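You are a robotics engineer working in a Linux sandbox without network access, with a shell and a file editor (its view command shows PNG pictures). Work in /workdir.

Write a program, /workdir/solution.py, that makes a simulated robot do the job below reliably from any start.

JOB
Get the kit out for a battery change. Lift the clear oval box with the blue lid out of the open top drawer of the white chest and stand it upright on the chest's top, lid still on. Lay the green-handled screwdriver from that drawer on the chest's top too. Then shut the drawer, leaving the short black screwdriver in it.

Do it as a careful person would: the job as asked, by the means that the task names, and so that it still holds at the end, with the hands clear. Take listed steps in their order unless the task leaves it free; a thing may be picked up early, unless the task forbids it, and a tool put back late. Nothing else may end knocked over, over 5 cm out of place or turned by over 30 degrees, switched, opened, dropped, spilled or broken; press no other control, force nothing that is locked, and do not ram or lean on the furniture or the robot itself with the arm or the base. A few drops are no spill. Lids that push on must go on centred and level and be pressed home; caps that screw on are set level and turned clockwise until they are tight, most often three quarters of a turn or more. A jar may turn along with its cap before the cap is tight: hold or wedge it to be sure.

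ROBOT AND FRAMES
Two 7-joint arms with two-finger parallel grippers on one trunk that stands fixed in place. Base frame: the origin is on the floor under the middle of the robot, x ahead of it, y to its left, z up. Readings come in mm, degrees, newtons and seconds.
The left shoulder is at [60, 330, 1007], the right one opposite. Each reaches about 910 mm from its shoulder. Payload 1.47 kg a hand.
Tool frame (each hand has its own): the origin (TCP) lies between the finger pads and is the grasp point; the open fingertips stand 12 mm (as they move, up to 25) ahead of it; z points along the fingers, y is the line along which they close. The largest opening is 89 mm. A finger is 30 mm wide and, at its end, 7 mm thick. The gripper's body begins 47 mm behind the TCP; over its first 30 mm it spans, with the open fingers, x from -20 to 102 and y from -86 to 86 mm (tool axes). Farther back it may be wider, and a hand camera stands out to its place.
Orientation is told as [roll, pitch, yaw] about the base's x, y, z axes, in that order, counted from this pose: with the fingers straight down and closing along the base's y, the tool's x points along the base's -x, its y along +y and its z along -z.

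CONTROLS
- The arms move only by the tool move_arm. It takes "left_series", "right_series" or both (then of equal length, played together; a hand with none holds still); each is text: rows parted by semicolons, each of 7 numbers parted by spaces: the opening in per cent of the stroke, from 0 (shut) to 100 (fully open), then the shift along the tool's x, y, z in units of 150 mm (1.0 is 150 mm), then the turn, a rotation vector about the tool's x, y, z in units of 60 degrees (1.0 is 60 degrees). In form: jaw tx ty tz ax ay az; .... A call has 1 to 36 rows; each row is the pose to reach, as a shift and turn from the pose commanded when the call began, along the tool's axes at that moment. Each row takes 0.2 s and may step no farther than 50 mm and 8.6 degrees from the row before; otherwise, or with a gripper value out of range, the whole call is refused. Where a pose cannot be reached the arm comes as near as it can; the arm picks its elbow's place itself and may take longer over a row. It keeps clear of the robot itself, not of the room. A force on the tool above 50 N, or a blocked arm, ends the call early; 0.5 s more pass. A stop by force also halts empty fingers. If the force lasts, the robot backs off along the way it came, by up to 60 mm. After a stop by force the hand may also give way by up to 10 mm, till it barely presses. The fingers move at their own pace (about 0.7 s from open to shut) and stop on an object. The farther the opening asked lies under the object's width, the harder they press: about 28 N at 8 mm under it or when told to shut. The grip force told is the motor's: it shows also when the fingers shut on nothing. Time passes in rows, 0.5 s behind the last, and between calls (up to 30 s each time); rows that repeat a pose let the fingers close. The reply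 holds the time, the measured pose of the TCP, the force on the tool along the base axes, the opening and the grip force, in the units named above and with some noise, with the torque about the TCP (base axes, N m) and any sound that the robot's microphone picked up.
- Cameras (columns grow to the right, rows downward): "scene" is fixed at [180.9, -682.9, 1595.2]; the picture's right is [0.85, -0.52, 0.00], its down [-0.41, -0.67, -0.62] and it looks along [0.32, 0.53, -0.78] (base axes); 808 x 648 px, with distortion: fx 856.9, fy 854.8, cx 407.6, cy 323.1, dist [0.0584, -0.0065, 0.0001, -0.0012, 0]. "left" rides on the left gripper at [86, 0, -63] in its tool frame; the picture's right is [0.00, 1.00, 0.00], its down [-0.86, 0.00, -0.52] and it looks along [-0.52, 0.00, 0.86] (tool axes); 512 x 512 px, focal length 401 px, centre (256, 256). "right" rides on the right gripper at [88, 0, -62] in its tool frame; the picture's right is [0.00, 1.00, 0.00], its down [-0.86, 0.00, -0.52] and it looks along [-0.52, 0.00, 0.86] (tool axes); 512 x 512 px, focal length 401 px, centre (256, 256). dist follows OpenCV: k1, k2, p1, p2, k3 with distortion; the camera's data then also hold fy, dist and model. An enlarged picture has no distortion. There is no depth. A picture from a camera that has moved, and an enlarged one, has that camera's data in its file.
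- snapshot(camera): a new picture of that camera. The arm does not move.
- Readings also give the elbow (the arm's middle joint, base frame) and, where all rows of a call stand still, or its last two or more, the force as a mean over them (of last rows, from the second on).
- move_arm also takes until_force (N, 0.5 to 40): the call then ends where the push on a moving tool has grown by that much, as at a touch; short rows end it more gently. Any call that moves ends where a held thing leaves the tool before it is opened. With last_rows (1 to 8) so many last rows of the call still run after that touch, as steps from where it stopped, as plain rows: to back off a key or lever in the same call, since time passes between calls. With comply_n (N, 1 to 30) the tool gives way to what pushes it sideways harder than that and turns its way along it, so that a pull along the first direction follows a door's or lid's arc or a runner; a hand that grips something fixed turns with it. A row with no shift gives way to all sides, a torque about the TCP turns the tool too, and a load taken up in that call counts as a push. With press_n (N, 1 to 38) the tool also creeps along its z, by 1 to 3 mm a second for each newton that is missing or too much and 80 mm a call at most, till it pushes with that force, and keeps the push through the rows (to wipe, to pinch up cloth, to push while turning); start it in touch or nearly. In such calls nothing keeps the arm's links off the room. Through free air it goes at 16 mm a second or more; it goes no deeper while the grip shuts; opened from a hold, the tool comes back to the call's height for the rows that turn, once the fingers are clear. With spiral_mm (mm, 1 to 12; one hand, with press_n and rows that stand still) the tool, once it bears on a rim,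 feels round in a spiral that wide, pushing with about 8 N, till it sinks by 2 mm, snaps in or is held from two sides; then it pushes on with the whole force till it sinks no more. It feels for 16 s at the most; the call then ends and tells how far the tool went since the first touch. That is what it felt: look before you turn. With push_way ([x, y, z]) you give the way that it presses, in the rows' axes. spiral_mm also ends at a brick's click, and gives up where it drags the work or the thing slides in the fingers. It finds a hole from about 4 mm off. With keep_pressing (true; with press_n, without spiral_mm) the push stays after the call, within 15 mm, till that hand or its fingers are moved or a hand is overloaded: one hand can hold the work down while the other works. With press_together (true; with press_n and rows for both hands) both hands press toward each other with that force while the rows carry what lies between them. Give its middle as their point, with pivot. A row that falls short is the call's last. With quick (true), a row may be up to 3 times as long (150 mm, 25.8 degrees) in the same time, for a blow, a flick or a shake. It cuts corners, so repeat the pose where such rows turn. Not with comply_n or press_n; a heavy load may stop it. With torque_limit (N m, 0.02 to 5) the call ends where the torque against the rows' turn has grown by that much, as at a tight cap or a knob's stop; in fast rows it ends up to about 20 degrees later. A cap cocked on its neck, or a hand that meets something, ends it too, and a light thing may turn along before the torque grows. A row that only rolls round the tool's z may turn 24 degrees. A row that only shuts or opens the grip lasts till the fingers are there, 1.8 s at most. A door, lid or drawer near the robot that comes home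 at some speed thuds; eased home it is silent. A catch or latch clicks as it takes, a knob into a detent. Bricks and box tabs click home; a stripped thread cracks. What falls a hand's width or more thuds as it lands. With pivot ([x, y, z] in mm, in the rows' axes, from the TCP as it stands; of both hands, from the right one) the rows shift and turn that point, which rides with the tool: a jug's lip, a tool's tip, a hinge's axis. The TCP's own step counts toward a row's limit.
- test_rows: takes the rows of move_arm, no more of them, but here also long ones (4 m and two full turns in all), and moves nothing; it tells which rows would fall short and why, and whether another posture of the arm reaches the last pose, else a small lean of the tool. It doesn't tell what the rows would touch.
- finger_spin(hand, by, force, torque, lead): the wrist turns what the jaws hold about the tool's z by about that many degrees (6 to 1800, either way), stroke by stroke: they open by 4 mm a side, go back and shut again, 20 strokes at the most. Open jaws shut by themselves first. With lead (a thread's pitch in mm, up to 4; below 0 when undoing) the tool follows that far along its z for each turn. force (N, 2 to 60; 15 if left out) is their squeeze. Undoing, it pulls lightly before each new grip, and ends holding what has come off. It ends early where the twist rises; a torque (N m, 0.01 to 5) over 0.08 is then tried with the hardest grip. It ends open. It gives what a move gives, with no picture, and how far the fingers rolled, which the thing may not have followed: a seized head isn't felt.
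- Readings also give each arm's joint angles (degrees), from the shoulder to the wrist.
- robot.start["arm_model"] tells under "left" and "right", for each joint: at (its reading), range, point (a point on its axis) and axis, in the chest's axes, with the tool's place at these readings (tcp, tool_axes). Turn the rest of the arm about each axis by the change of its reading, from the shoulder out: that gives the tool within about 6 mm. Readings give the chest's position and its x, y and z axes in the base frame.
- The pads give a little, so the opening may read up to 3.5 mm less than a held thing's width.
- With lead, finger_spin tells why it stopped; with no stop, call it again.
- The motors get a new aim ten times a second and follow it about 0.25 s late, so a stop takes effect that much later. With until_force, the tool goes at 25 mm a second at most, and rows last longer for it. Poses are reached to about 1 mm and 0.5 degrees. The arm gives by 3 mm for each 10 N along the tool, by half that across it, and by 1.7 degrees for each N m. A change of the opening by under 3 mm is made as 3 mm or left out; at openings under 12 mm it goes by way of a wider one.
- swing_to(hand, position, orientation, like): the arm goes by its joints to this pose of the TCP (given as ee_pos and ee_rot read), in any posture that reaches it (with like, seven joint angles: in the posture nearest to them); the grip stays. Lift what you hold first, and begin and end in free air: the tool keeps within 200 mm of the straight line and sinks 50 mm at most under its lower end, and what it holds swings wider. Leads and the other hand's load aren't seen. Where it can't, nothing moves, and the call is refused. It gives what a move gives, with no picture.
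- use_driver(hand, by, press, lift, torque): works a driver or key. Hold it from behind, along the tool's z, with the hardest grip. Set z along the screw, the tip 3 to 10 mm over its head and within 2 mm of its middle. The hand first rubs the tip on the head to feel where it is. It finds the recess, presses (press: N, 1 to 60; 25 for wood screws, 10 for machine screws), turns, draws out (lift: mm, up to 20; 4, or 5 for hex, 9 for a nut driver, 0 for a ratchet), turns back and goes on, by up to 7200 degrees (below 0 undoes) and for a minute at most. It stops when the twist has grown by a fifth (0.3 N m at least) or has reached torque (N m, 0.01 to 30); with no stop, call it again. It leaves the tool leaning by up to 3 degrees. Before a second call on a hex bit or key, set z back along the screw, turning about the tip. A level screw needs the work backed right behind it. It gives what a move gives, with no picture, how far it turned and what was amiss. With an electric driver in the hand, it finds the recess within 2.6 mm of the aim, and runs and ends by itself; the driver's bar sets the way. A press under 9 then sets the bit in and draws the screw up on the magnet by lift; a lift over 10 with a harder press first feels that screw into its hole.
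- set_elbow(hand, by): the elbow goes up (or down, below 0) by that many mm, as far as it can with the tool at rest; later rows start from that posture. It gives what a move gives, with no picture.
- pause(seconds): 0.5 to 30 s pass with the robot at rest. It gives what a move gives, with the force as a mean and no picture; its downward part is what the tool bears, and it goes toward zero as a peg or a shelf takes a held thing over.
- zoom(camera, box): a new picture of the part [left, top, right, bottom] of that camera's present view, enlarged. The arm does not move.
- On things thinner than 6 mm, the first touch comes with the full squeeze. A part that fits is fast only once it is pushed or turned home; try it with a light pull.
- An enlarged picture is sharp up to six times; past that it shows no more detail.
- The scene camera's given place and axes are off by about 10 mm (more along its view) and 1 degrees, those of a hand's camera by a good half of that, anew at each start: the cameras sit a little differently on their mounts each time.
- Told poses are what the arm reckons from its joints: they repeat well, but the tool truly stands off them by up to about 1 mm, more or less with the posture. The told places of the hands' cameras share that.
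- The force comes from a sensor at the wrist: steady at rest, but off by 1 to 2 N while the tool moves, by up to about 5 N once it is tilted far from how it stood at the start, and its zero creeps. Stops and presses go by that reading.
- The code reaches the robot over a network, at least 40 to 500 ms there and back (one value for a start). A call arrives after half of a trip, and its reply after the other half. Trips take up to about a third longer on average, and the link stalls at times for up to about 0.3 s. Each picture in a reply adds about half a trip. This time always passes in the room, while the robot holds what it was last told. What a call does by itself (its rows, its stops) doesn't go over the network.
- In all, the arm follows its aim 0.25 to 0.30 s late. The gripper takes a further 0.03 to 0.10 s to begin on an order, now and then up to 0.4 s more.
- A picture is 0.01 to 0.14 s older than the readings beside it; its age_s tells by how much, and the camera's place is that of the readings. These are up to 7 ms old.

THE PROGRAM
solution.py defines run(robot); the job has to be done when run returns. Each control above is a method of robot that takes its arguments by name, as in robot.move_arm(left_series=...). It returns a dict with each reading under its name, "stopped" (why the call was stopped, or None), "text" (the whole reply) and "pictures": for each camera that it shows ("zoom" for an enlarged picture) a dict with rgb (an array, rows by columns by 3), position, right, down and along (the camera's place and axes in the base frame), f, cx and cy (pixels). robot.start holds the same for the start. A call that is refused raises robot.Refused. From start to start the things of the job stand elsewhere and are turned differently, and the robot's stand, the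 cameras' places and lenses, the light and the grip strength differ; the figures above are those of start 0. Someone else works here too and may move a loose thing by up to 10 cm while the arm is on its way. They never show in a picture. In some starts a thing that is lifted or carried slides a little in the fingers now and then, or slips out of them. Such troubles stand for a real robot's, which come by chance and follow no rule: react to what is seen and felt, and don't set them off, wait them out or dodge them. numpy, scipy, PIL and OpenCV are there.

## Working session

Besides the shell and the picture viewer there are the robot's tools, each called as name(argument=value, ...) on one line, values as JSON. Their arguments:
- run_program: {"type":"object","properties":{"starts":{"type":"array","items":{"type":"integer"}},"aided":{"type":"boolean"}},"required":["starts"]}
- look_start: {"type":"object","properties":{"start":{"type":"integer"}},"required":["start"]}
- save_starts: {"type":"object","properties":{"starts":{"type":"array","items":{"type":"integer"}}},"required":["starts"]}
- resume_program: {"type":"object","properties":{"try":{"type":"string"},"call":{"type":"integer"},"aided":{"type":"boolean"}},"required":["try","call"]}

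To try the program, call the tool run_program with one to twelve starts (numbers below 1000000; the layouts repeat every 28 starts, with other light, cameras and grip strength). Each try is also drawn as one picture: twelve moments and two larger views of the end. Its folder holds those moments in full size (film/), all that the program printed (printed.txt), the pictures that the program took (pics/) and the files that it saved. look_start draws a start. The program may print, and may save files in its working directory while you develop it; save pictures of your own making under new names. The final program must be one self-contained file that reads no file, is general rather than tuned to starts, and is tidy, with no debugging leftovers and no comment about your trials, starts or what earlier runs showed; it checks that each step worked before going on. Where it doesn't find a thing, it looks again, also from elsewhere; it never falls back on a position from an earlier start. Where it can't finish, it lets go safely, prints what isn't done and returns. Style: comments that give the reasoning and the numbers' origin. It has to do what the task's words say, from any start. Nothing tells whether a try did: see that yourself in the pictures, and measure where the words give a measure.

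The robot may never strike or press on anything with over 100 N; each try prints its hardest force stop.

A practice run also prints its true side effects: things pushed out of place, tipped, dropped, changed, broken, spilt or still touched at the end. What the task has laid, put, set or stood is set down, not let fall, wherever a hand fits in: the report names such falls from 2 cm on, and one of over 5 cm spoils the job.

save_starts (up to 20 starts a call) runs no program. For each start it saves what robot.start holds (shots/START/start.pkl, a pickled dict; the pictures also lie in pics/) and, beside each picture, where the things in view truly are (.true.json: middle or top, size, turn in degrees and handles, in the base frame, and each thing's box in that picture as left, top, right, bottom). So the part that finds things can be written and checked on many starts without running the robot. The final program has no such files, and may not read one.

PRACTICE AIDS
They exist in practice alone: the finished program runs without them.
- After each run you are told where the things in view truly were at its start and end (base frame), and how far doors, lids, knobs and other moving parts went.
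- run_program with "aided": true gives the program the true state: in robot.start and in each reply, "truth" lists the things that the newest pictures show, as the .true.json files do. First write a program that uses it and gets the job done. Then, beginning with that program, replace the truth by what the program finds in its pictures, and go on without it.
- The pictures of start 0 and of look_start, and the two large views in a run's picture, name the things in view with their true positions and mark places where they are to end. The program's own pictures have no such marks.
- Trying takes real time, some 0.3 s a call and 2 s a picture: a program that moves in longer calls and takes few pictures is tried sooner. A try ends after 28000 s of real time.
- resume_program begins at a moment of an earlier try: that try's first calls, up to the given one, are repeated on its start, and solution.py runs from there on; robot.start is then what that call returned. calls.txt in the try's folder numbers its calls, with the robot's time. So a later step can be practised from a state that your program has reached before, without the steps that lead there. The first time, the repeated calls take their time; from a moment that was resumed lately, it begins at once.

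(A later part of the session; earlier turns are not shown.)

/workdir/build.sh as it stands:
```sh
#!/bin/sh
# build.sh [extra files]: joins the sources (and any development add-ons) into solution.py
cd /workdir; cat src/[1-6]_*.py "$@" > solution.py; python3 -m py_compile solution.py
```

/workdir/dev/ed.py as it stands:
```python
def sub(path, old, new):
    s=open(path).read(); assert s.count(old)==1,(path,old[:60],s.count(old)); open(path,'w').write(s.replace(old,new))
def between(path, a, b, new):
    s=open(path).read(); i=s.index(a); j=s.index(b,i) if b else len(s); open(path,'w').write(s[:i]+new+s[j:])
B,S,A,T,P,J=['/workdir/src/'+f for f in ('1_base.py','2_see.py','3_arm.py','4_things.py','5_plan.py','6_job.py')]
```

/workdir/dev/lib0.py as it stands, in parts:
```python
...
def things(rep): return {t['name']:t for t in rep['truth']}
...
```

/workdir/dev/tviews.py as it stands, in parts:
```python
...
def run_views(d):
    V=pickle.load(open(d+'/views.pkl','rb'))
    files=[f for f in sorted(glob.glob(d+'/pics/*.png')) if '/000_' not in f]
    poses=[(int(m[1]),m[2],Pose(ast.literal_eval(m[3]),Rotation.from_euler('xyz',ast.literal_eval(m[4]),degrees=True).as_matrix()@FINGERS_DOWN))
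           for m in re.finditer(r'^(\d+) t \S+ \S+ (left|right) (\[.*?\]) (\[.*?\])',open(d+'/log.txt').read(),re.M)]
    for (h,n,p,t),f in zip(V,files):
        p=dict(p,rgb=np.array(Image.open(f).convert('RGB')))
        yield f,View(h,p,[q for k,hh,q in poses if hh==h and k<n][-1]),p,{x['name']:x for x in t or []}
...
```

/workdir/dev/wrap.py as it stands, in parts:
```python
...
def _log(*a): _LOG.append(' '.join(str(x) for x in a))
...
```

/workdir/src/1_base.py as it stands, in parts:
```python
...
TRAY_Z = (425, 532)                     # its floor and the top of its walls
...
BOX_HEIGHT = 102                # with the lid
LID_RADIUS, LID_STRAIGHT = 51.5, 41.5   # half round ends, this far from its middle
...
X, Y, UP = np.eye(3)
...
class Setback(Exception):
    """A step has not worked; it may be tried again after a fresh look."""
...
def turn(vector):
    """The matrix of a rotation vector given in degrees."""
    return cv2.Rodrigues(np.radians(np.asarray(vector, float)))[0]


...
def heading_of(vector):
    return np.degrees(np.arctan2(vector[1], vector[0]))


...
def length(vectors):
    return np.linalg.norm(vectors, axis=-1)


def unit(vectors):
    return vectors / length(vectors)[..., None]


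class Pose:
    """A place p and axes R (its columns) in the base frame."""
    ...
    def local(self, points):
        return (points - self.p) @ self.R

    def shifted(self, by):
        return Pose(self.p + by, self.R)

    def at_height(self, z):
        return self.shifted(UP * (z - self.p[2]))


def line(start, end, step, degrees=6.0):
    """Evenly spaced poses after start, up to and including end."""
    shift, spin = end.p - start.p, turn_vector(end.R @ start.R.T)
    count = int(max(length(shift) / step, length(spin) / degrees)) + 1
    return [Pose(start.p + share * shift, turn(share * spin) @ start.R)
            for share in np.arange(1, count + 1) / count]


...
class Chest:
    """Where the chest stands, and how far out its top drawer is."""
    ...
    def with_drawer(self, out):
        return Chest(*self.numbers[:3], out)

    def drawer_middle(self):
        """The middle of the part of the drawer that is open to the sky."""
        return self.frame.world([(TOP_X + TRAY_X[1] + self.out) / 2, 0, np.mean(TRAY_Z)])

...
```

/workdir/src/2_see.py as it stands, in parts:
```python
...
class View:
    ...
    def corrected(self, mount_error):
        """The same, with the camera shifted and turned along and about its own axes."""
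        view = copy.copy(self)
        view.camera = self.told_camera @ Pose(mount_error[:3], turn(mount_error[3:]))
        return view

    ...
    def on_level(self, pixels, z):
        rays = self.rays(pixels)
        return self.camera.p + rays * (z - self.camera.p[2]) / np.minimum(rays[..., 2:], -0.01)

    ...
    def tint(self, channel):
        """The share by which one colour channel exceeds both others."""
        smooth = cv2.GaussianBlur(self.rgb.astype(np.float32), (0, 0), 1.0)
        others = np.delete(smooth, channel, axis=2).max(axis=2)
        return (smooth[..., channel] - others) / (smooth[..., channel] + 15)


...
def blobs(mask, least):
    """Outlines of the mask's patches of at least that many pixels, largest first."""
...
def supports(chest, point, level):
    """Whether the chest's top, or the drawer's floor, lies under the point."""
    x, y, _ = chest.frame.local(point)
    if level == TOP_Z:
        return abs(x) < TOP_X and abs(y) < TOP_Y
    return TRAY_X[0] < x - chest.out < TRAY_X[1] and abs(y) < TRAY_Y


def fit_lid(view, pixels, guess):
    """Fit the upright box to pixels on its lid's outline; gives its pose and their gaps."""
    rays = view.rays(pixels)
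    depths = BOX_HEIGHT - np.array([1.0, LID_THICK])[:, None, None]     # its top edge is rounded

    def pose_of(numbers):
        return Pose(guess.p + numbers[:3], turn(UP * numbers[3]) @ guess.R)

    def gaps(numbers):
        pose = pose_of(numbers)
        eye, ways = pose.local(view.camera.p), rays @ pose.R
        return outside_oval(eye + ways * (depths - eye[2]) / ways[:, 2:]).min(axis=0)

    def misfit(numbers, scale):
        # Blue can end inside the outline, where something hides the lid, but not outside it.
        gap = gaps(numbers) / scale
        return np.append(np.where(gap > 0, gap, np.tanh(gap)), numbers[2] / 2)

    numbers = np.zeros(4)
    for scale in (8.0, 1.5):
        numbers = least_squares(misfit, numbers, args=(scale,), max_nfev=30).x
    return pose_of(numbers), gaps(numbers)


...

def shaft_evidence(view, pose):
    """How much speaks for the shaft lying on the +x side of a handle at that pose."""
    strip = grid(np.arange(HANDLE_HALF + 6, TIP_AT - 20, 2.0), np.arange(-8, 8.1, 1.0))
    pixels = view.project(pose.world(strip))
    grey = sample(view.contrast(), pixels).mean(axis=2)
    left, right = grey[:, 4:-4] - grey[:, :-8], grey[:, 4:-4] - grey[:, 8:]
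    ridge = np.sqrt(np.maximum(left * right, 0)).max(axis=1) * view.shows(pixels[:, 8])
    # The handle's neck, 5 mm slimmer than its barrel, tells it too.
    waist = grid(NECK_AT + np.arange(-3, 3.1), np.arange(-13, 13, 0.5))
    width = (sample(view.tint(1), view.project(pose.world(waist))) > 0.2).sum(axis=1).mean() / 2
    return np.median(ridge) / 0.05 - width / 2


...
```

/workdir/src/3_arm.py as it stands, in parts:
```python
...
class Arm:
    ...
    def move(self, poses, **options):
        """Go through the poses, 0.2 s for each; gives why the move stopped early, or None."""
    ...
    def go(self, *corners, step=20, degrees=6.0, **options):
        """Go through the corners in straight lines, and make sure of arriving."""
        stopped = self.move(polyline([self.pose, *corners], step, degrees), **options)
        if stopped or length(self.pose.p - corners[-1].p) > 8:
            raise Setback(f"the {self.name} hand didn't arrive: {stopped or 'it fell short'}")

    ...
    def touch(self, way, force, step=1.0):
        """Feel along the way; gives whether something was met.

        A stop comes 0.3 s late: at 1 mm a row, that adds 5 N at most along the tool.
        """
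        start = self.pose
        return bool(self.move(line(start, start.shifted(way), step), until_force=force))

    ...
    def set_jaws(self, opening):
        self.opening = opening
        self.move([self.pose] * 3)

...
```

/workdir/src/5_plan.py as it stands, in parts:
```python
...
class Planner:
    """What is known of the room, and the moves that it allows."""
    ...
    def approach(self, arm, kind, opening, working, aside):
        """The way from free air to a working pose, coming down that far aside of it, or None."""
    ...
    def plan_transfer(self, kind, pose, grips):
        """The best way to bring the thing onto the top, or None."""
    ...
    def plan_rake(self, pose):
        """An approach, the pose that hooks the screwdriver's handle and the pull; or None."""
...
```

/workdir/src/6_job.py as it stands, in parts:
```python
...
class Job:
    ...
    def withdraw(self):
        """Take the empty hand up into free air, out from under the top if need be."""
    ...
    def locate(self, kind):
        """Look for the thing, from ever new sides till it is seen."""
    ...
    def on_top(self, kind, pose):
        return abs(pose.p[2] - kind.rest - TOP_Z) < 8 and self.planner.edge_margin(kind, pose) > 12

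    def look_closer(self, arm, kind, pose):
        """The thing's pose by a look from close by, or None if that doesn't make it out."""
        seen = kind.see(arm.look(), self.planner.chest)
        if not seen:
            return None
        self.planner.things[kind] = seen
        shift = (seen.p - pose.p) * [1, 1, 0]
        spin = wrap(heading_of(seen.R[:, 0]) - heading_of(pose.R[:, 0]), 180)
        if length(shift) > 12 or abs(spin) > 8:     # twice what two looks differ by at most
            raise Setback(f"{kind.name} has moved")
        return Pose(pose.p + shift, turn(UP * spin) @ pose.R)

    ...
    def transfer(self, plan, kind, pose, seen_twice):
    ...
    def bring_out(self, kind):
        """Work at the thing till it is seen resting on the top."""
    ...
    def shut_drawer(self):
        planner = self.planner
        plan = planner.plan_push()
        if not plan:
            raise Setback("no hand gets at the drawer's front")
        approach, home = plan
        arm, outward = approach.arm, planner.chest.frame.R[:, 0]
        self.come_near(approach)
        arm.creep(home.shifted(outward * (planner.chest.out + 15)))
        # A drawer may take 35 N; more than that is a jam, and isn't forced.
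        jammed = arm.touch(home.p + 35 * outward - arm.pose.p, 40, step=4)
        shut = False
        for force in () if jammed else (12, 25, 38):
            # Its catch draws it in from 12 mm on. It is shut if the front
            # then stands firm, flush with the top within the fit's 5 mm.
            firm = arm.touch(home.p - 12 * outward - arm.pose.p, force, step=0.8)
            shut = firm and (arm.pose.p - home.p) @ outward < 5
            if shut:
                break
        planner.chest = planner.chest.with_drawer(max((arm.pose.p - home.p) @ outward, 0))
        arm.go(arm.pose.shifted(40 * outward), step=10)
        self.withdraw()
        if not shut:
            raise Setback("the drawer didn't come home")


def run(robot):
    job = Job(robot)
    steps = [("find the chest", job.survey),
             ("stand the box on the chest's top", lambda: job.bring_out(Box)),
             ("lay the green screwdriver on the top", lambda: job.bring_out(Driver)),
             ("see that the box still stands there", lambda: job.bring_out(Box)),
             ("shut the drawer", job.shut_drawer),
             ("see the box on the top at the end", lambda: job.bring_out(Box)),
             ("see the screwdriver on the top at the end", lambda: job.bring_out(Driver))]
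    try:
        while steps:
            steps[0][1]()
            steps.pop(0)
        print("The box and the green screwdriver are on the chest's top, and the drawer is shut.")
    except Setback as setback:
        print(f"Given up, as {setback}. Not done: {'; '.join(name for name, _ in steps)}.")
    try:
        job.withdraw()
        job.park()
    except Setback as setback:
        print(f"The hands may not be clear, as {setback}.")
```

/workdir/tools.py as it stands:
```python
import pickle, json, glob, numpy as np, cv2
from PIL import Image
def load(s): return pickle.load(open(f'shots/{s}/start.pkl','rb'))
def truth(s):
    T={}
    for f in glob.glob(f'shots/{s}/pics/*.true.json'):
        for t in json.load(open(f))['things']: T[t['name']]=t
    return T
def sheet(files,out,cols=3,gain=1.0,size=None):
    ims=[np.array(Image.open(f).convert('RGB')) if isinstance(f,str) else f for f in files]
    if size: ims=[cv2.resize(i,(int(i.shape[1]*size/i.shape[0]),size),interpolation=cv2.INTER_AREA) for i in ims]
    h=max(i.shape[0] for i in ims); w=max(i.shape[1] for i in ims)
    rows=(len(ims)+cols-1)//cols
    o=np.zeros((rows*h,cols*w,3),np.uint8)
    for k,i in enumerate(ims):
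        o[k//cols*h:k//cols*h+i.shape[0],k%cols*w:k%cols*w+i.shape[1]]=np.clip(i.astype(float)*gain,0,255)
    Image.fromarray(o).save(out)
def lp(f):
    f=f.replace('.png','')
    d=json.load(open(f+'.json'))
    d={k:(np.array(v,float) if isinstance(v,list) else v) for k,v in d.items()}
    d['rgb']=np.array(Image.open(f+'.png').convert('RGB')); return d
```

View /workdir/runs/015_start94/film.png

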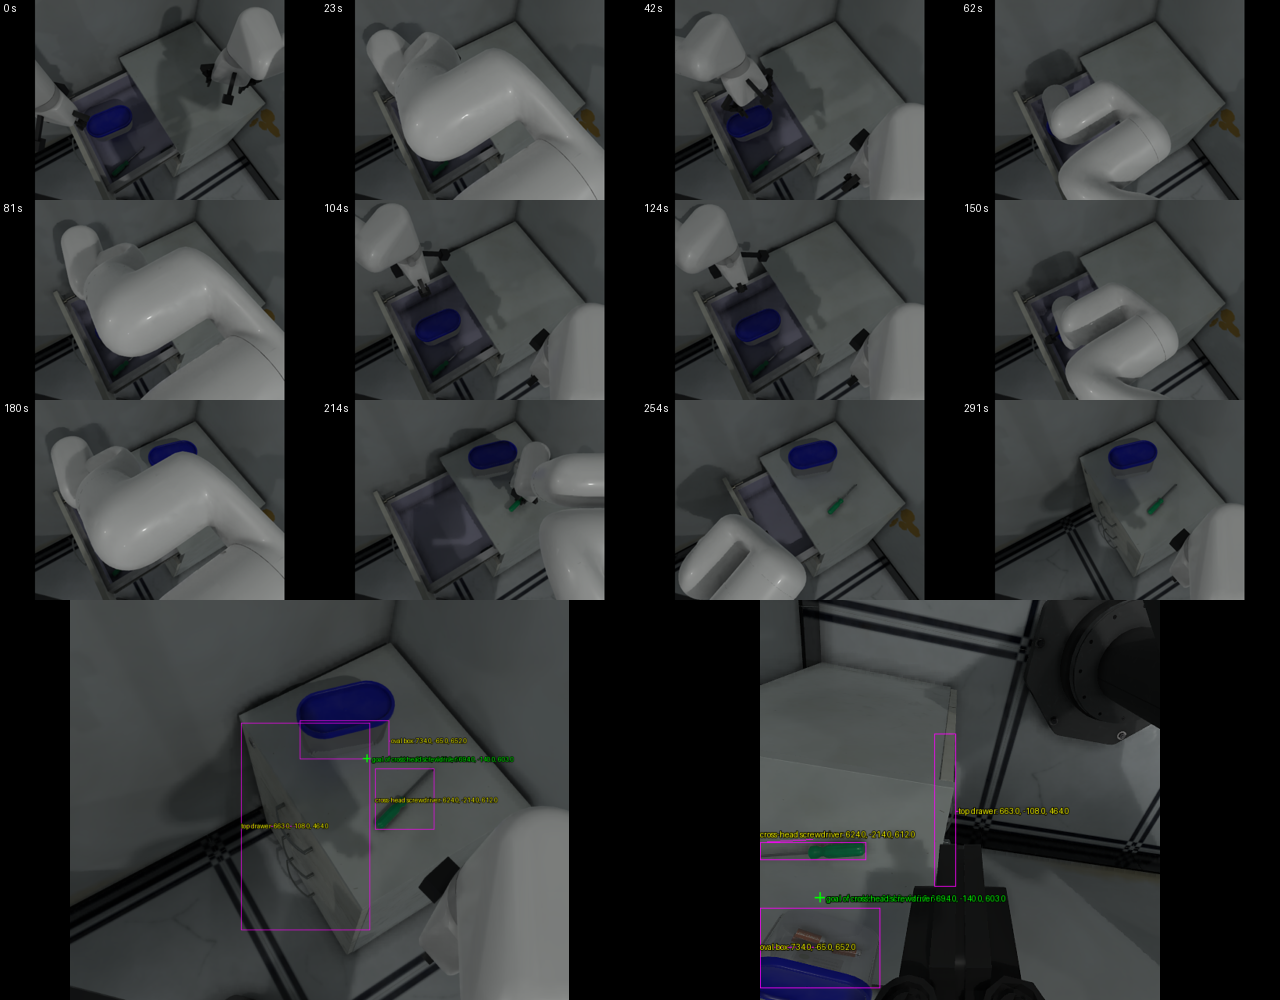

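```bash
cd /workdir && ls runs/015_start94/pics/*.png && grep -c "look_closer None" runs/015_*/log.txt && cat dev/tviews.py && python3 -c "
from tools import *
import glob
f=sorted(glob.glob('runs/015_start94/pics/*.png'))
print(len(f))
sheet([x for x in f if 'scene' not in x][8:17],'pics/a.png',3,gain=2.0,size=400)"
```

```text
runs/015_start94/pics/000_left.png
runs/015_start94/pics/000_right.png
runs/015_start94/pics/000_scene.png
runs/015_start94/pics/007_left.png
runs/015_start94/pics/008_right.png
runs/015_start94/pics/011_right.png
runs/015_start94/pics/014_right.png
runs/015_start94/pics/018_left.png
runs/015_start94/pics/021_left.png
runs/015_start94/pics/022_left.png
runs/015_start94/pics/029_right.png
runs/015_start94/pics/035_right.png
runs/015_start94/pics/043_right.png
runs/015_start94/pics/048_right.png
runs/015_start94/pics/052_right.png
runs/015_start94/pics/059_left.png
runs/015_start94/pics/066_left.png
runs/015_start94/pics/072_right.png
runs/015_start94/pics/078_right.png
runs/015_start94/pics/088_right.png
runs/015_start94/pics/089_right.png
runs/015_start94/pics/092_right.png
runs/015_start94/pics/099_right.png
runs/015_start94/pics/104_right.png
runs/015_start94/pics/114_right.png
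runs/015_start94/pics/115_right.png
runs/015_start94/pics/118_right.png
runs/015_start84/log.txt:1
runs/015_start87/log.txt:0
runs/015_start88/log.txt:1
runs/015_start90/log.txt:0
runs/015_start91/log.txt:0
runs/015_start94/log.txt:4
runs/015_start97/log.txt:0
runs/015_start99/log.txt:2
import sys,time,os,re,ast; sys.path.insert(0,'.')
from tools import *
FW=float(os.environ.get('FW',2))
exec(''.join(open(f).read() for f in sorted(glob.glob('src/[1-6]_*.py'))))
np.set_printoptions(precision=1,suppress=True,linewidth=200)
def run_views(d):
    V=pickle.load(open(d+'/views.pkl','rb'))
    files=[f for f in sorted(glob.glob(d+'/pics/*.png')) if '/000_' not in f]
    poses=[(int(m[1]),m[2],Pose(ast.literal_eval(m[3]),Rotation.from_euler('xyz',ast.literal_eval(m[4]),degrees=True).as_matrix()@FINGERS_DOWN))
           for m in re.finditer(r'^(\d+) t \S+ \S+ (left|right) (\[.*?\]) (\[.*?\])',open(d+'/log.txt').read(),re.M)]
    for (h,n,p,t),f in zip(V,files):
        p=dict(p,rgb=np.array(Image.open(f).convert('RGB')))
        yield f,View(h,p,[q for k,hh,q in poses if hh==h and k<n][-1]),p,{x['name']:x for x in t or []}
if __name__=='__main__':
  from collections import defaultdict
  E=defaultdict(list)
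  for d in sys.argv[1:]:
    last={}; R=list(run_views(d)); sv=[v for f,v,p,T in R if p['mount'] is None]
    C=[T['drawer chest top']['top'] for f,v,p,T in R if 'drawer chest top' in T][0]
    ch,err,ag=fit_chest(sv,Chest(*R[len(sv)][2]['chest']+np.array([4,-4,0.3,0])))
    E['chest'].append(np.append(ch.numbers-[*C[:2],135,300],ag*100))
    for h in err:
        own=[v for v in sv if v.hand==h]; at,px=see_fingertips(own); E['tips'].append((own[0].corrected(err[h]).project(at)-px).ravel()); E['mount'].append(err[h])
    for f,v,p,T in R:
        for k in ('blue box lid','cross-head screwdriver','stubby flat screwdriver'):
            if k in T:
                c=np.array(T[k]['centre'])
                if k in last and length(c-last[k])>3 and abs(c[2]-last[k][2])<50: print('MOVED',f,k,last[k],c)
                last[k]=c
        v=v.corrected(err[v.hand])
        for kind,name in ((Box,'blue box lid'),(Driver,'cross-head screwdriver')):
            s=kind.see(v,ch)
            if not s: continue
            if name not in T:
                if 'survey' not in p['who']: print('FALSE?',f,kind.name,s.p)
                continue
            t=T[name]; tp=Pose(t['centre'],turn(UP*t['yaw']))@Pose(-46*X if kind is Driver else -96*UP,np.eye(3))
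            e=np.append(v.tool.R.T@(s.p-tp.p),wrap(heading_of(s.R[:,0])-t['yaw'],kind.period))
            E[kind.name,'look_closer' in p['who'],bool(tp.p[2]>550)].append(e)
            if np.abs(e).max()>6: print(f,kind.name,p['who'],e)
  for k,e in E.items(): e=np.array(e); print(k,len(e),'mean',e.mean(0),'sd',e.std(0),'max',np.abs(e).max(0))
27
```

View /workdir/pics/a.png

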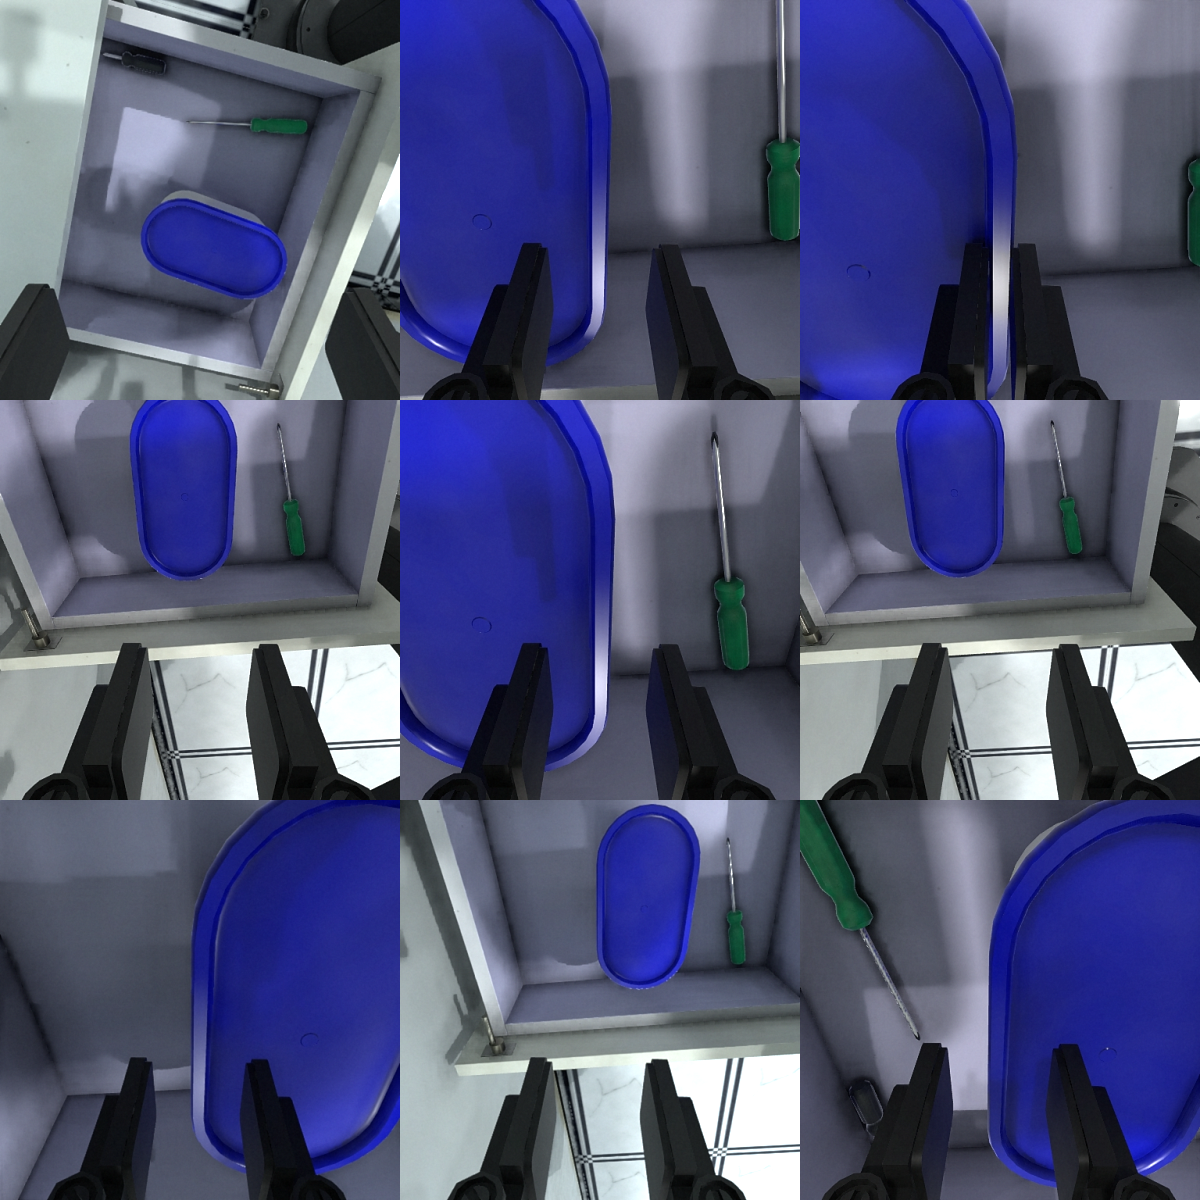

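```bash
cd /workdir && cat > dev/t3.py <<'E'
import sys; sys.path.insert(0,'dev')
from tviews import *
d=sys.argv[1]
for f,v,p,T in run_views(d):
    if p['mount'] is None or not any(k in f for k in sys.argv[2:]): continue
    view=v.corrected(p['mount']); chest=Chest(*p['chest'])
    outlines = blobs(view.tint(2) > 0.42, 300)
    pixels = np.concatenate(outlines)[::3].astype(float)
    rim = pixels[((pixels > 3) & (pixels < np.array(view.rgb.shape[1::-1]) - 4)).all(axis=1)]
    level=TRAY_Z[0]
    print(f,T.get('blue box lid',{}).get('centre'),len(rim))
    flat = view.on_level(pixels, level + BOX_HEIGHT)[:, :2].astype(np.float32)
    middle, _, angle = cv2.minAreaRect(flat)
    for heading in angle + np.arange(0, 180, 45):
        pose, gaps = fit_lid(view, rim, Pose((*middle, level), turn(UP * heading)))
        fits = np.abs(gaps) < 1.5
        seen = pose.local(view.on_level(rim[fits], pose.p[2] + BOX_HEIGHT))
        sectors = len(set(heading_of(seen.T) // 20))
        print('  ',pose.p,round(heading_of(pose.R[:,0])),fits.sum(),sectors,(gaps>3).mean().round(3))
E
python3 dev/t3.py runs/015_start94 029_ 035_ 043_ 048_ 059_; python3 dev/tviews.py runs/015_*
```

```text
runs/015_start94/pics/029_right.png [477.0, 132.0, 521.0] 352
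   [452.2 127.7 422.8] 93 52 5 0.0
   [452.2 127.7 422.8] 93 52 5 0.0
   [478.6 132.9 425.2] 129 174 9 0.0
   [478.6 132.9 425.2] 129 174 9 0.0
runs/015_start94/pics/035_right.png [478.0, 134.0, 522.0] 385
   [479.3 116.4 439.5] 51 14 3 0.0
   [480.7 132.5 430.6] 131 196 6 0.0
   [480.7 132.5 430.6] 131 196 6 0.0
   [480.7 132.5 430.6] 131 196 6 0.0
runs/015_start94/pics/043_right.png [470.0, 93.0, 521.0] 168
   [468.4  72.8 521. ] 41 8 4 0.185
   [468.6  95.6 421. ] 130 162 16 0.0
   [468.6  95.6 421. ] 130 162 16 0.0
   [468.6  95.6 421. ] 130 162 16 0.0
runs/015_start94/pics/048_right.png [470.0, 93.0, 521.0] 360
   [443.5  85.8 424. ] 91 39 4 0.0
   [443.5  85.8 424. ] 91 39 4 0.0
   [471.7  93.2 425.5] 131 137 7 0.0
   [471.7  93.2 425.5] 131 137 7 0.0
runs/015_start94/pics/059_left.png [470.0, 93.0, 521.0] 337
   [469.1  94.4 425.9] -51 157 9 0.0
   [469.1  94.4 425.9] 129 157 9 0.0
   [469.1  94.4 425.9] 129 157 9 0.0
   [469.1  94.4 425.9] 129 157 9 0.0
MOVED runs/015_start84/pics/033_left.png blue box lid [573.  96. 521.] [573.  93. 522.]
runs/015_start87/pics/055_right.png the green screwdriver transfer/take/g/look_closer/look [-6.7  1.   0.  -0.7]
runs/015_start87/pics/060_right.png the green screwdriver transfer/take/g/look_closer/look [-8.8  0.7 -0.  -0.1]
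runs/015_start87/pics/103_left.png the oval box bring_out/g/locate/views/look [-2.5  2.6  6.8  1. ]
runs/015_start90/pics/028_left.png the green screwdriver transfer/take/g/look_closer/look [  -4.     2.9   -0.  -180. ]
runs/015_start90/pics/033_left.png the green screwdriver transfer/take/g/look_closer/look [ -4.4   3.6  -0.  179.9]
MOVED runs/015_start94/pics/043_right.png blue box lid [478. 134. 522.] [470.  93. 521.]
runs/015_start99/pics/102_left.png the oval box bring_out/g/locate/views/look [-0.6  1.3  6.1  1. ]
chest 8 mean [-1.2  2.3  0.1 -1.7 94.4] sd [1.  1.  0.2 0.4 4.2] max [ 3.4  3.4  0.4  2.2 99.2]
tips 16 mean [ 0.5  0.2 -0.1  0.3] sd [0.9 0.6 1.  0.9] max [1.8 1.6 1.8 2.1]
mount 16 mean [ 1.2  1.5  0.  -0.1  0.  -0.1] sd [3.  3.6 8.9 0.4 0.3 0.5] max [ 8.2  8.8 17.9  1.   0.8  1.1]
('the green screwdriver', False, False) 62 mean [-0.6  0.  -0.1 -0. ] sd [1.6 1.5 0.4 0.8] max [3.2 3.2 1.  1.9]
('the oval box', False, False) 47 mean [0.1 0.2 0.2 0.1] sd [1.8 1.4 1.4 0.8] max [4.  3.2 4.  4.3]
('the oval box', True, False) 16 mean [ 1.2  0.2 -0.4 -0.3] sd [1.5 1.6 0.9 1.3] max [3.3 3.4 1.9 4.7]
('the oval box', False, True) 51 mean [-0.2  0.2  1.   0.3] sd [1.9 1.4 2.  0.6] max [4.7 3.3 6.8 1.6]
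('the green screwdriver', True, False) 20 mean [-2.7  0.3 -0.2  0. ] sd [ 2.5  1.6  0.4 56.9] max [  8.8   3.6   1.3 180. ]
('the green screwdriver', False, True) 32 mean [-0.9 -0.5 -0.1 -0.4] sd [1.1 1.6 0.3 1. ] max [2.8 3.2 0.7 3. ]
```

```bash
cd /workdir && python3 - <<'E'
import sys; sys.path.insert(0,'/workdir/dev')
from ed import *
sub(S,'''def fit_lid(view, pixels, guess):
    """Fit the upright box to pixels on its lid's outline; gives its pose and their gaps."""''','''def fit_lid(view, pixels, guess, height_spread):
    """Fit the upright box to pixels on its lid's outline; gives its pose and their gaps."""''')
sub(S,"numbers[2] / 2)","numbers[2] / height_spread)")
between(S,"            pose, gaps = fit_lid(view, rim, Pose((*middle","def shaft_evidence",'''            pose, gaps = fit_lid(view, rim, Pose((*middle, level), turn(UP * heading)), 2)
            # The lid's size tells its height within 8 mm. Above that, it rests on a screwdriver.
            if abs(pose.p[2] - level) < 8:
                pose, gaps = fit_lid(view, rim, pose.at_height(level), 0.01)
            fits = np.abs(gaps) < 1.5
            # It takes some of a straight side and some of a round end to fix its place and turn.
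            along = np.abs(pose.local(view.on_level(rim[fits], pose.p[2] + BOX_HEIGHT))[:, 0])
            bands = np.unique((along - LID_STRAIGHT) // 5)
            fixed = min((bands < 0).sum(), (bands >= 0).sum()) >= 6
            if (fits.sum() > best_count and fixed and (gaps > 3).mean() < 0.02
                    and -8 < pose.p[2] - level < 22 and supports(chest, pose.p, level)):
                best_count, best = fits.sum(), pose
    return best


''')
sub(J,'''        self.planner.things[kind] = seen
        shift =''','''        shift =''')
sub(J,'''        if length(shift) > 12 or abs(spin) > 8:     # twice what two looks differ by at most
            raise''','''        if length(shift) > 15 or abs(spin) > 10:    # well over the error of a look
            self.planner.things[kind] = seen
            raise''')
between(J,"        # A drawer may take 35 N;","def run(robot)",'''        # A drawer may take 35 N; more than that is a jam, and isn't forced.
        jammed = arm.touch(home.p + 22 * outward - arm.pose.p, 40, step=4)
        shut = False
        for force in () if jammed else (10, 25, 38):
            # Its catch draws it in from 12 mm on. It is shut if the front
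            # then stands firm, flush with the top within the fit's 5 mm.
            firm = arm.touch(-50 * outward, force, step=1.4)
            shut = firm and (arm.pose.p - home.p) @ outward < 5
            if shut:
                break
        planner.chest = planner.chest.with_drawer(max((arm.pose.p - home.p) @ outward, 0))
        arm.move(line(arm.pose, arm.pose.shifted(55 * outward), 10))
        self.withdraw()
        if not shut:
            raise Setback("the drawer didn't come home")


''')
E
python3 dev/tviews.py runs/015_* runs/009_*; grep -h "shut_drawer/touch" runs/015_*/log.txt | grep TOUCH | cut -c1-120; grep -h ">> survey" runs/015_*/log.txt | cut -c1-70
```

```text
MOVED runs/015_start84/pics/033_left.png blue box lid [573.  96. 521.] [573.  93. 522.]
runs/015_start87/pics/055_right.png the green screwdriver transfer/take/g/look_closer/look [-6.7  1.   0.  -0.7]
runs/015_start87/pics/060_right.png the green screwdriver transfer/take/g/look_closer/look [-8.8  0.7 -0.  -0.1]
runs/015_start90/pics/028_left.png the green screwdriver transfer/take/g/look_closer/look [  -4.     2.9   -0.  -180. ]
runs/015_start90/pics/033_left.png the green screwdriver transfer/take/g/look_closer/look [ -4.4   3.6  -0.  179.9]
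MOVED runs/015_start94/pics/043_right.png blue box lid [478. 134. 522.] [470.  93. 521.]
chest 20 mean [-1.2  2.5  0.1 -1.6 94.6] sd [1.  1.3 0.2 0.3 3.3] max [ 3.4  5.   0.4  2.4 99.2]
tips 40 mean [ 0.3  0.3 -0.1  0.1] sd [0.9 0.9 1.  0.9] max [1.9 2.6 1.9 2.1]
mount 40 mean [ 1.1  0.6  0.3 -0.   0.1 -0.1] sd [3.5 4.2 8.4 0.4 0.3 0.5] max [ 8.2 10.7 17.9  1.   0.8  1.1]
('the green screwdriver', False, False) 170 mean [-0.7  0.  -0.1 -0.1] sd [1.6 1.5 0.4 0.7] max [4.2 3.6 1.  2.4]
('the oval box', False, False) 120 mean [-0.   0.1 -0.   0.2] sd [1.5 1.5 0.4 0.6] max [4.3 3.7 1.3 1.9]
('the oval box', True, False) 18 mean [ 0.7  0.1  0.4 -0.1] sd [1.7 1.7 0.5 1.3] max [2.8 3.4 1.  4.7]
('the oval box', False, True) 81 mean [0.2 0.  0.  0.3] sd [1.6 1.4 0.3 0.8] max [4.4 3.1 0.9 2.7]
('the green screwdriver', True, False) 20 mean [-2.7  0.3 -0.2  0. ] sd [ 2.5  1.6  0.4 56.9] max [  8.8   3.6   1.3 180. ]
('the green screwdriver', False, True) 44 mean [-0.8 -0.4 -0.  -0.3] sd [1.1 1.6 0.3 0.9] max [3.1 3.2 0.7 3. ]
64 t 211.7 shut_drawer/touch right [475.6, -64.1, 560.9] [-0.1, 19.3, 135.4] F [0.1, 1.0, 0.4] w 0.0 22.8 [ 51  58 -15 1
65 t 208.4 shut_drawer/touch left [581.6, -99.0, 560.3] [0.0, -19.3, -45.0] F [-0.9, 1.0, -0.5] w 0.0 20.1 [ 64  82 -31 
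67 t 194.9 shut_drawer/touch left [581.1, -29.3, 559.5] [-0.5, -19.8, -45.2] F [-1.8, 1.2, 1.4] w 0.0 22.8 [ 53  72 -18 
65 t 214.5 shut_drawer/touch left [582.5, -98.4, 560.0] [0.1, -20.1, -45.4] F [-0.6, 1.4, 0.1] w 0.0 20.3 [ 62  81 -28  
67 t 186.1 shut_drawer/touch left [583.6, -27.0, 560.2] [-0.2, -19.4, -45.0] F [-0.2, 1.0, 0.0] w 0.0 22.9 [ 52  72 -17 
65 t 204.4 shut_drawer/touch left [583.0, -97.9, 560.0] [0.4, -19.7, -44.9] F [-0.6, 0.3, 0.0] w 0.0 21.4 [ 63  81 -29  
  >> survey (array([ 692.5, -138.8,  135.2,  298.3]), [array([ 2.5,  8
  >> survey (array([ 799.2, -173.6,  135.3,  297.9]), [array([ 0.7, -2
  >> survey (array([ 725.6, -175.4,  134.6,  298.5]), [array([ 2.6,  0
  >> survey (array([ 798.4, -172.9,  135.1,  298.7]), [array([ 2.9,  4
  >> survey (array([ 692.4, -138.3,  135.1,  298.3]), [array([ 0.8, -3
  >> survey (array([ 693.1, -136.5,  135.2,  298.2]), [array([-0.8, -1
  >> survey (array([ 729.2, -172.7,  134.8,  298.8]), [array([-3.7,  1
  >> survey (array([ 799.6, -173.2,  135.3,  297.8]), [array([ 3.4, -4
```

```bash
cd /workdir && python3 - <<'E'
import sys; sys.path.insert(0,'/workdir/dev')
from ed import *
between(J,"    def bring_out(self, kind):","    def shut_drawer",'''    def bring_out(self, kind):
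        """Work at the thing till it has been set down on the top and is seen resting there."""
        grips, plan, pose, set_down = list(kind.grips()), None, None, True
        for tries in itertools.count():
            before, pose = pose, self.locate(kind)
            if set_down and self.on_top(kind, pose):
                return
            unmoved = bool(before) and length(pose.p - before.p) < 7
            if plan and unmoved:
                # Nothing has changed, so the same hold would fail in the same way.
                failed = plan.grip.taking.p
                grips = [grip._replace(cost=grip.cost + 50 * (length(grip.taking.p - failed) < 9))
                         for grip in grips]
            plan = self.planner.plan_transfer(kind, pose, grips)
            stuck = not plan and kind is Driver and pose.p[2] < TRAY_Z[1]
            rake = self.planner.plan_rake(pose) if stuck else None
            if tries == 10 or not (plan or rake):
                if not self.on_top(kind, pose):
                    raise Setback(f"no hand gets {kind.name} onto the top")
                print(f"Left where it fell on the top, without being set down: {kind.name}.")
                return
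            set_down = False
            try:
                if plan:
                    self.transfer(plan, kind, pose, unmoved)
                    set_down = True
                else:
                    self.rake(*rake)
            except Setback as setback:
                print(f"Looking again, as {setback}.")
            self.withdraw()

''')
E
ls shots; python3 -c "
from tools import *
import os
for s in sorted(map(int,os.listdir('shots'))): print(s, load(s)['left_ee_pos'])"
```

```text
0
1
10
11
12
13
14
15
2
3
4
5
6
7
8
9
0 [342.2, 190.6, 873.1]
1 [607.5, 198.8, 822.7]
2 [562.6, 306.9, 838.1]
3 [574.8, 283.6, 872.8]
4 [548.0, 198.6, 902.5]
5 [373.2, 273.3, 822.7]
6 [558.9, 313.2, 851.2]
7 [356.8, 161.0, 838.7]
8 [589.1, 252.4, 843.5]
9 [606.8, 206.5, 840.3]
10 [521.0, 201.6, 810.1]
11 [514.6, 310.6, 889.9]
12 [547.2, 238.7, 896.0]
13 [356.7, 160.9, 848.1]
14 [544.9, 227.7, 864.7]
15 [591.6, 192.6, 816.3]
```

save_starts(starts=[112,113,114,115,116,117,118,119,120,121,122,123,124,125,126,127])

```text
shots/112: start.pkl, pics/000_scene.true.json, pics/000_right.true.json, pics/000_left.true.json
shots/113: start.pkl, pics/000_scene.true.json, pics/000_right.true.json, pics/000_left.true.json
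shots/114: start.pkl, pics/000_scene.true.json, pics/000_right.true.json, pics/000_left.true.json
shots/115: start.pkl, pics/000_scene.true.json, pics/000_right.true.json, pics/000_left.true.json
shots/116: start.pkl, pics/000_scene.true.json, pics/000_right.true.json, pics/000_left.true.json
shots/117: start.pkl, pics/000_scene.true.json, pics/000_right.true.json, pics/000_left.true.json
shots/118: start.pkl, pics/000_scene.true.json, pics/000_right.true.json, pics/000_left.true.json
shots/119: start.pkl, pics/000_scene.true.json, pics/000_right.true.json, pics/000_left.true.json
shots/120: start.pkl, pics/000_scene.true.json, pics/000_right.true.json, pics/000_left.true.json
shots/121: start.pkl, pics/000_scene.true.json, pics/000_right.true.json, pics/000_left.true.json
shots/122: start.pkl, pics/000_scene.true.json, pics/000_right.true.json, pics/000_left.true.json
shots/123: start.pkl, pics/000_scene.true.json, pics/000_right.true.json, pics/000_left.true.json
shots/124: start.pkl, pics/000_scene.true.json, pics/000_right.true.json, pics/000_left.true.json
shots/125: start.pkl, pics/000_scene.true.json, pics/000_right.true.json, pics/000_left.true.json
shots/126: start.pkl, pics/000_scene.true.json, pics/000_right.true.json, pics/000_left.true.json
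shots/127: start.pkl, pics/000_scene.true.json, pics/000_right.true.json, pics/000_left.true.json
```

```bash
cd /workdir && python3 -c "
from tools import *
import os
for s in range(112,128): print(s, load(s)['left_ee_pos'], load(s)['right_ee_pos'])"; cat dev/tcover.py
```

```text
112 [605.9, 209.0, 822.2] [560.5, -260.1, 903.9]
113 [358.6, 156.3, 864.8] [353.7, -169.0, 837.1]
114 [339.2, 195.1, 836.6] [577.2, -290.5, 851.8]
115 [571.9, 289.2, 843.8] [621.9, -200.5, 856.5]
116 [607.5, 204.3, 854.9] [580.5, -302.9, 841.7]
117 [381.7, 261.9, 808.7] [582.5, -96.7, 876.0]
118 [570.4, 275.6, 881.3] [571.6, -278.3, 806.4]
119 [351.3, 173.2, 822.7] [625.7, -158.7, 821.9]
120 [336.1, 201.1, 835.2] [523.7, -135.2, 868.7]
121 [546.1, 219.2, 916.6] [578.9, -198.5, 860.1]
122 [542.9, 247.2, 915.9] [528.2, -165.5, 839.5]
123 [564.6, 303.4, 833.3] [528.1, -154.4, 897.5]
124 [541.2, 223.2, 916.0] [482.0, -115.9, 837.4]
125 [552.7, 221.8, 915.3] [356.1, -163.6, 890.5]
126 [327.2, 215.3, 813.4] [545.5, -197.6, 829.8]
127 [600.2, 224.5, 826.3] [346.5, -182.8, 908.1]
import sys,time; sys.path.insert(0,'.'); sys.path.insert(0,'dev')
from tplan import *
kind={'b':Box,'d':Driver}[sys.argv[1]]; N=int(sys.argv[2]); rng=np.random.default_rng(int(sys.argv[3]))
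ok=0; T=[]
for n in range(N):
    s=rng.integers(16); j,b,d=setup(s); pl=j.planner; ch=pl.chest
    if kind is Driver:
        r=pl.plan_transfer(Box,b,list(Box.grips())); pl.things[Box]=r.setting@r.grip.setting.inverse()
    while 1:
        l=Pose((rng.uniform(120,449),rng.uniform(-185,185),425+kind.rest),turn(UP*rng.uniform(0,360)))
        o=l.world(kind.outline)
        if o[:,0].min()>120 and o[:,0].max()<449 and np.abs(o[:,1]).max()<185 and length((ch.frame@l).p-(b if kind is Box else d).p)<float(sys.argv[4]): break
    p=ch.frame@l; pl.things[kind]=p; t=time.time(); r=pl.plan_transfer(kind,p,list(kind.grips())); T.append(time.time()-t)
    ok+=bool(r)
    if not r: print('NONE', 'rake' if pl.plan_rake(p) else 'NO RAKE',s,ch.numbers[:2],l.p[:2],round(heading_of(l.R[:,0])),'%.1f'%T[-1],flush=True)
print(kind.name,ok,'of',N,'time',np.mean(T),np.max(T))
```

```bash
cd /workdir && cat > dev/mkfault.py <<'E'
import sys; sys.path.insert(0,'/workdir')
from tools import *
def make(F):
    table={tuple(load(s)['left_ee_pos']):f for s,f in F.items()}
    open('/workdir/dev/fault.py','w').write('''
_TABLE=%r
_F=[]
def _fault(*key):
    for f in _F:
        if f[:len(key)]==key: _F.remove(f); print('FAULT',f); _log('FAULT',f); return f
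_pt=Planner.plan_transfer
Planner.plan_transfer=lambda s,k,p,g: None if k is Driver and _fault('rake') else _pt(s,k,p,g)
_loc=Job.locate
def _locate(s,k):
    p=_loc(s,k); f=_fault('fake',k.__name__)
    if f:
        p=Pose(p.p+unit((s.planner.chest.drawer_middle()-p.p)*[1,1,0])*f[2],turn(UP*f[3])@p.R); s.planner.things[k]=p
    return p
Job.locate=_locate
_car=Job.carry
def _carry(s,plan,k):
    f=_fault('drop',k.__name__); arm=plan.approach.arm
    if not f:
        _car(s,plan,k)
        if _fault('putback',k.__name__): raise Setback('injected')
        return
    arm.go(*plan.way[:2],step=7)
    w=plan.way; mid=line(w[2],w[3],5)
    arm.go(*{'low':[w[1].shifted(40*UP)],'high':[w[2]],'mid':[w[2],mid[len(mid)//2]],'over':w[2:]}[f[2]],step=15,degrees=5)
    arm.set_jaws(k.opening); arm.set_jaws(0); raise Setback('injected')
Job.carry=_carry
_run2=run
def run(robot):
    key=min(_TABLE,key=lambda k: length(np.subtract(k,robot.start['left_ee_pos'])))
    _F.extend(_TABLE[key]); _run2(robot)
'''%table)
E
python3 - <<'E'
import sys; sys.path.insert(0,'/workdir/dev')
from mkfault import *
make({116:[('rake',),('fake','Box',50,20)],
      125:[('rake',),('putback','Box')],
      112:[('drop','Box','over'),('drop','Driver','low')],
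      115:[('drop','Box','over'),('drop','Driver','over')],
      119:[('drop','Driver','high'),('fake','Driver',60,30)],
      122:[('putback','Driver'),('drop','Box','high')],
      117:[('drop','Box','mid')],
      118:[('drop','Driver','mid'),('rake',)]})
E
./build.sh dev/wrap.py dev/fault.py
```

```text
(no output)
```

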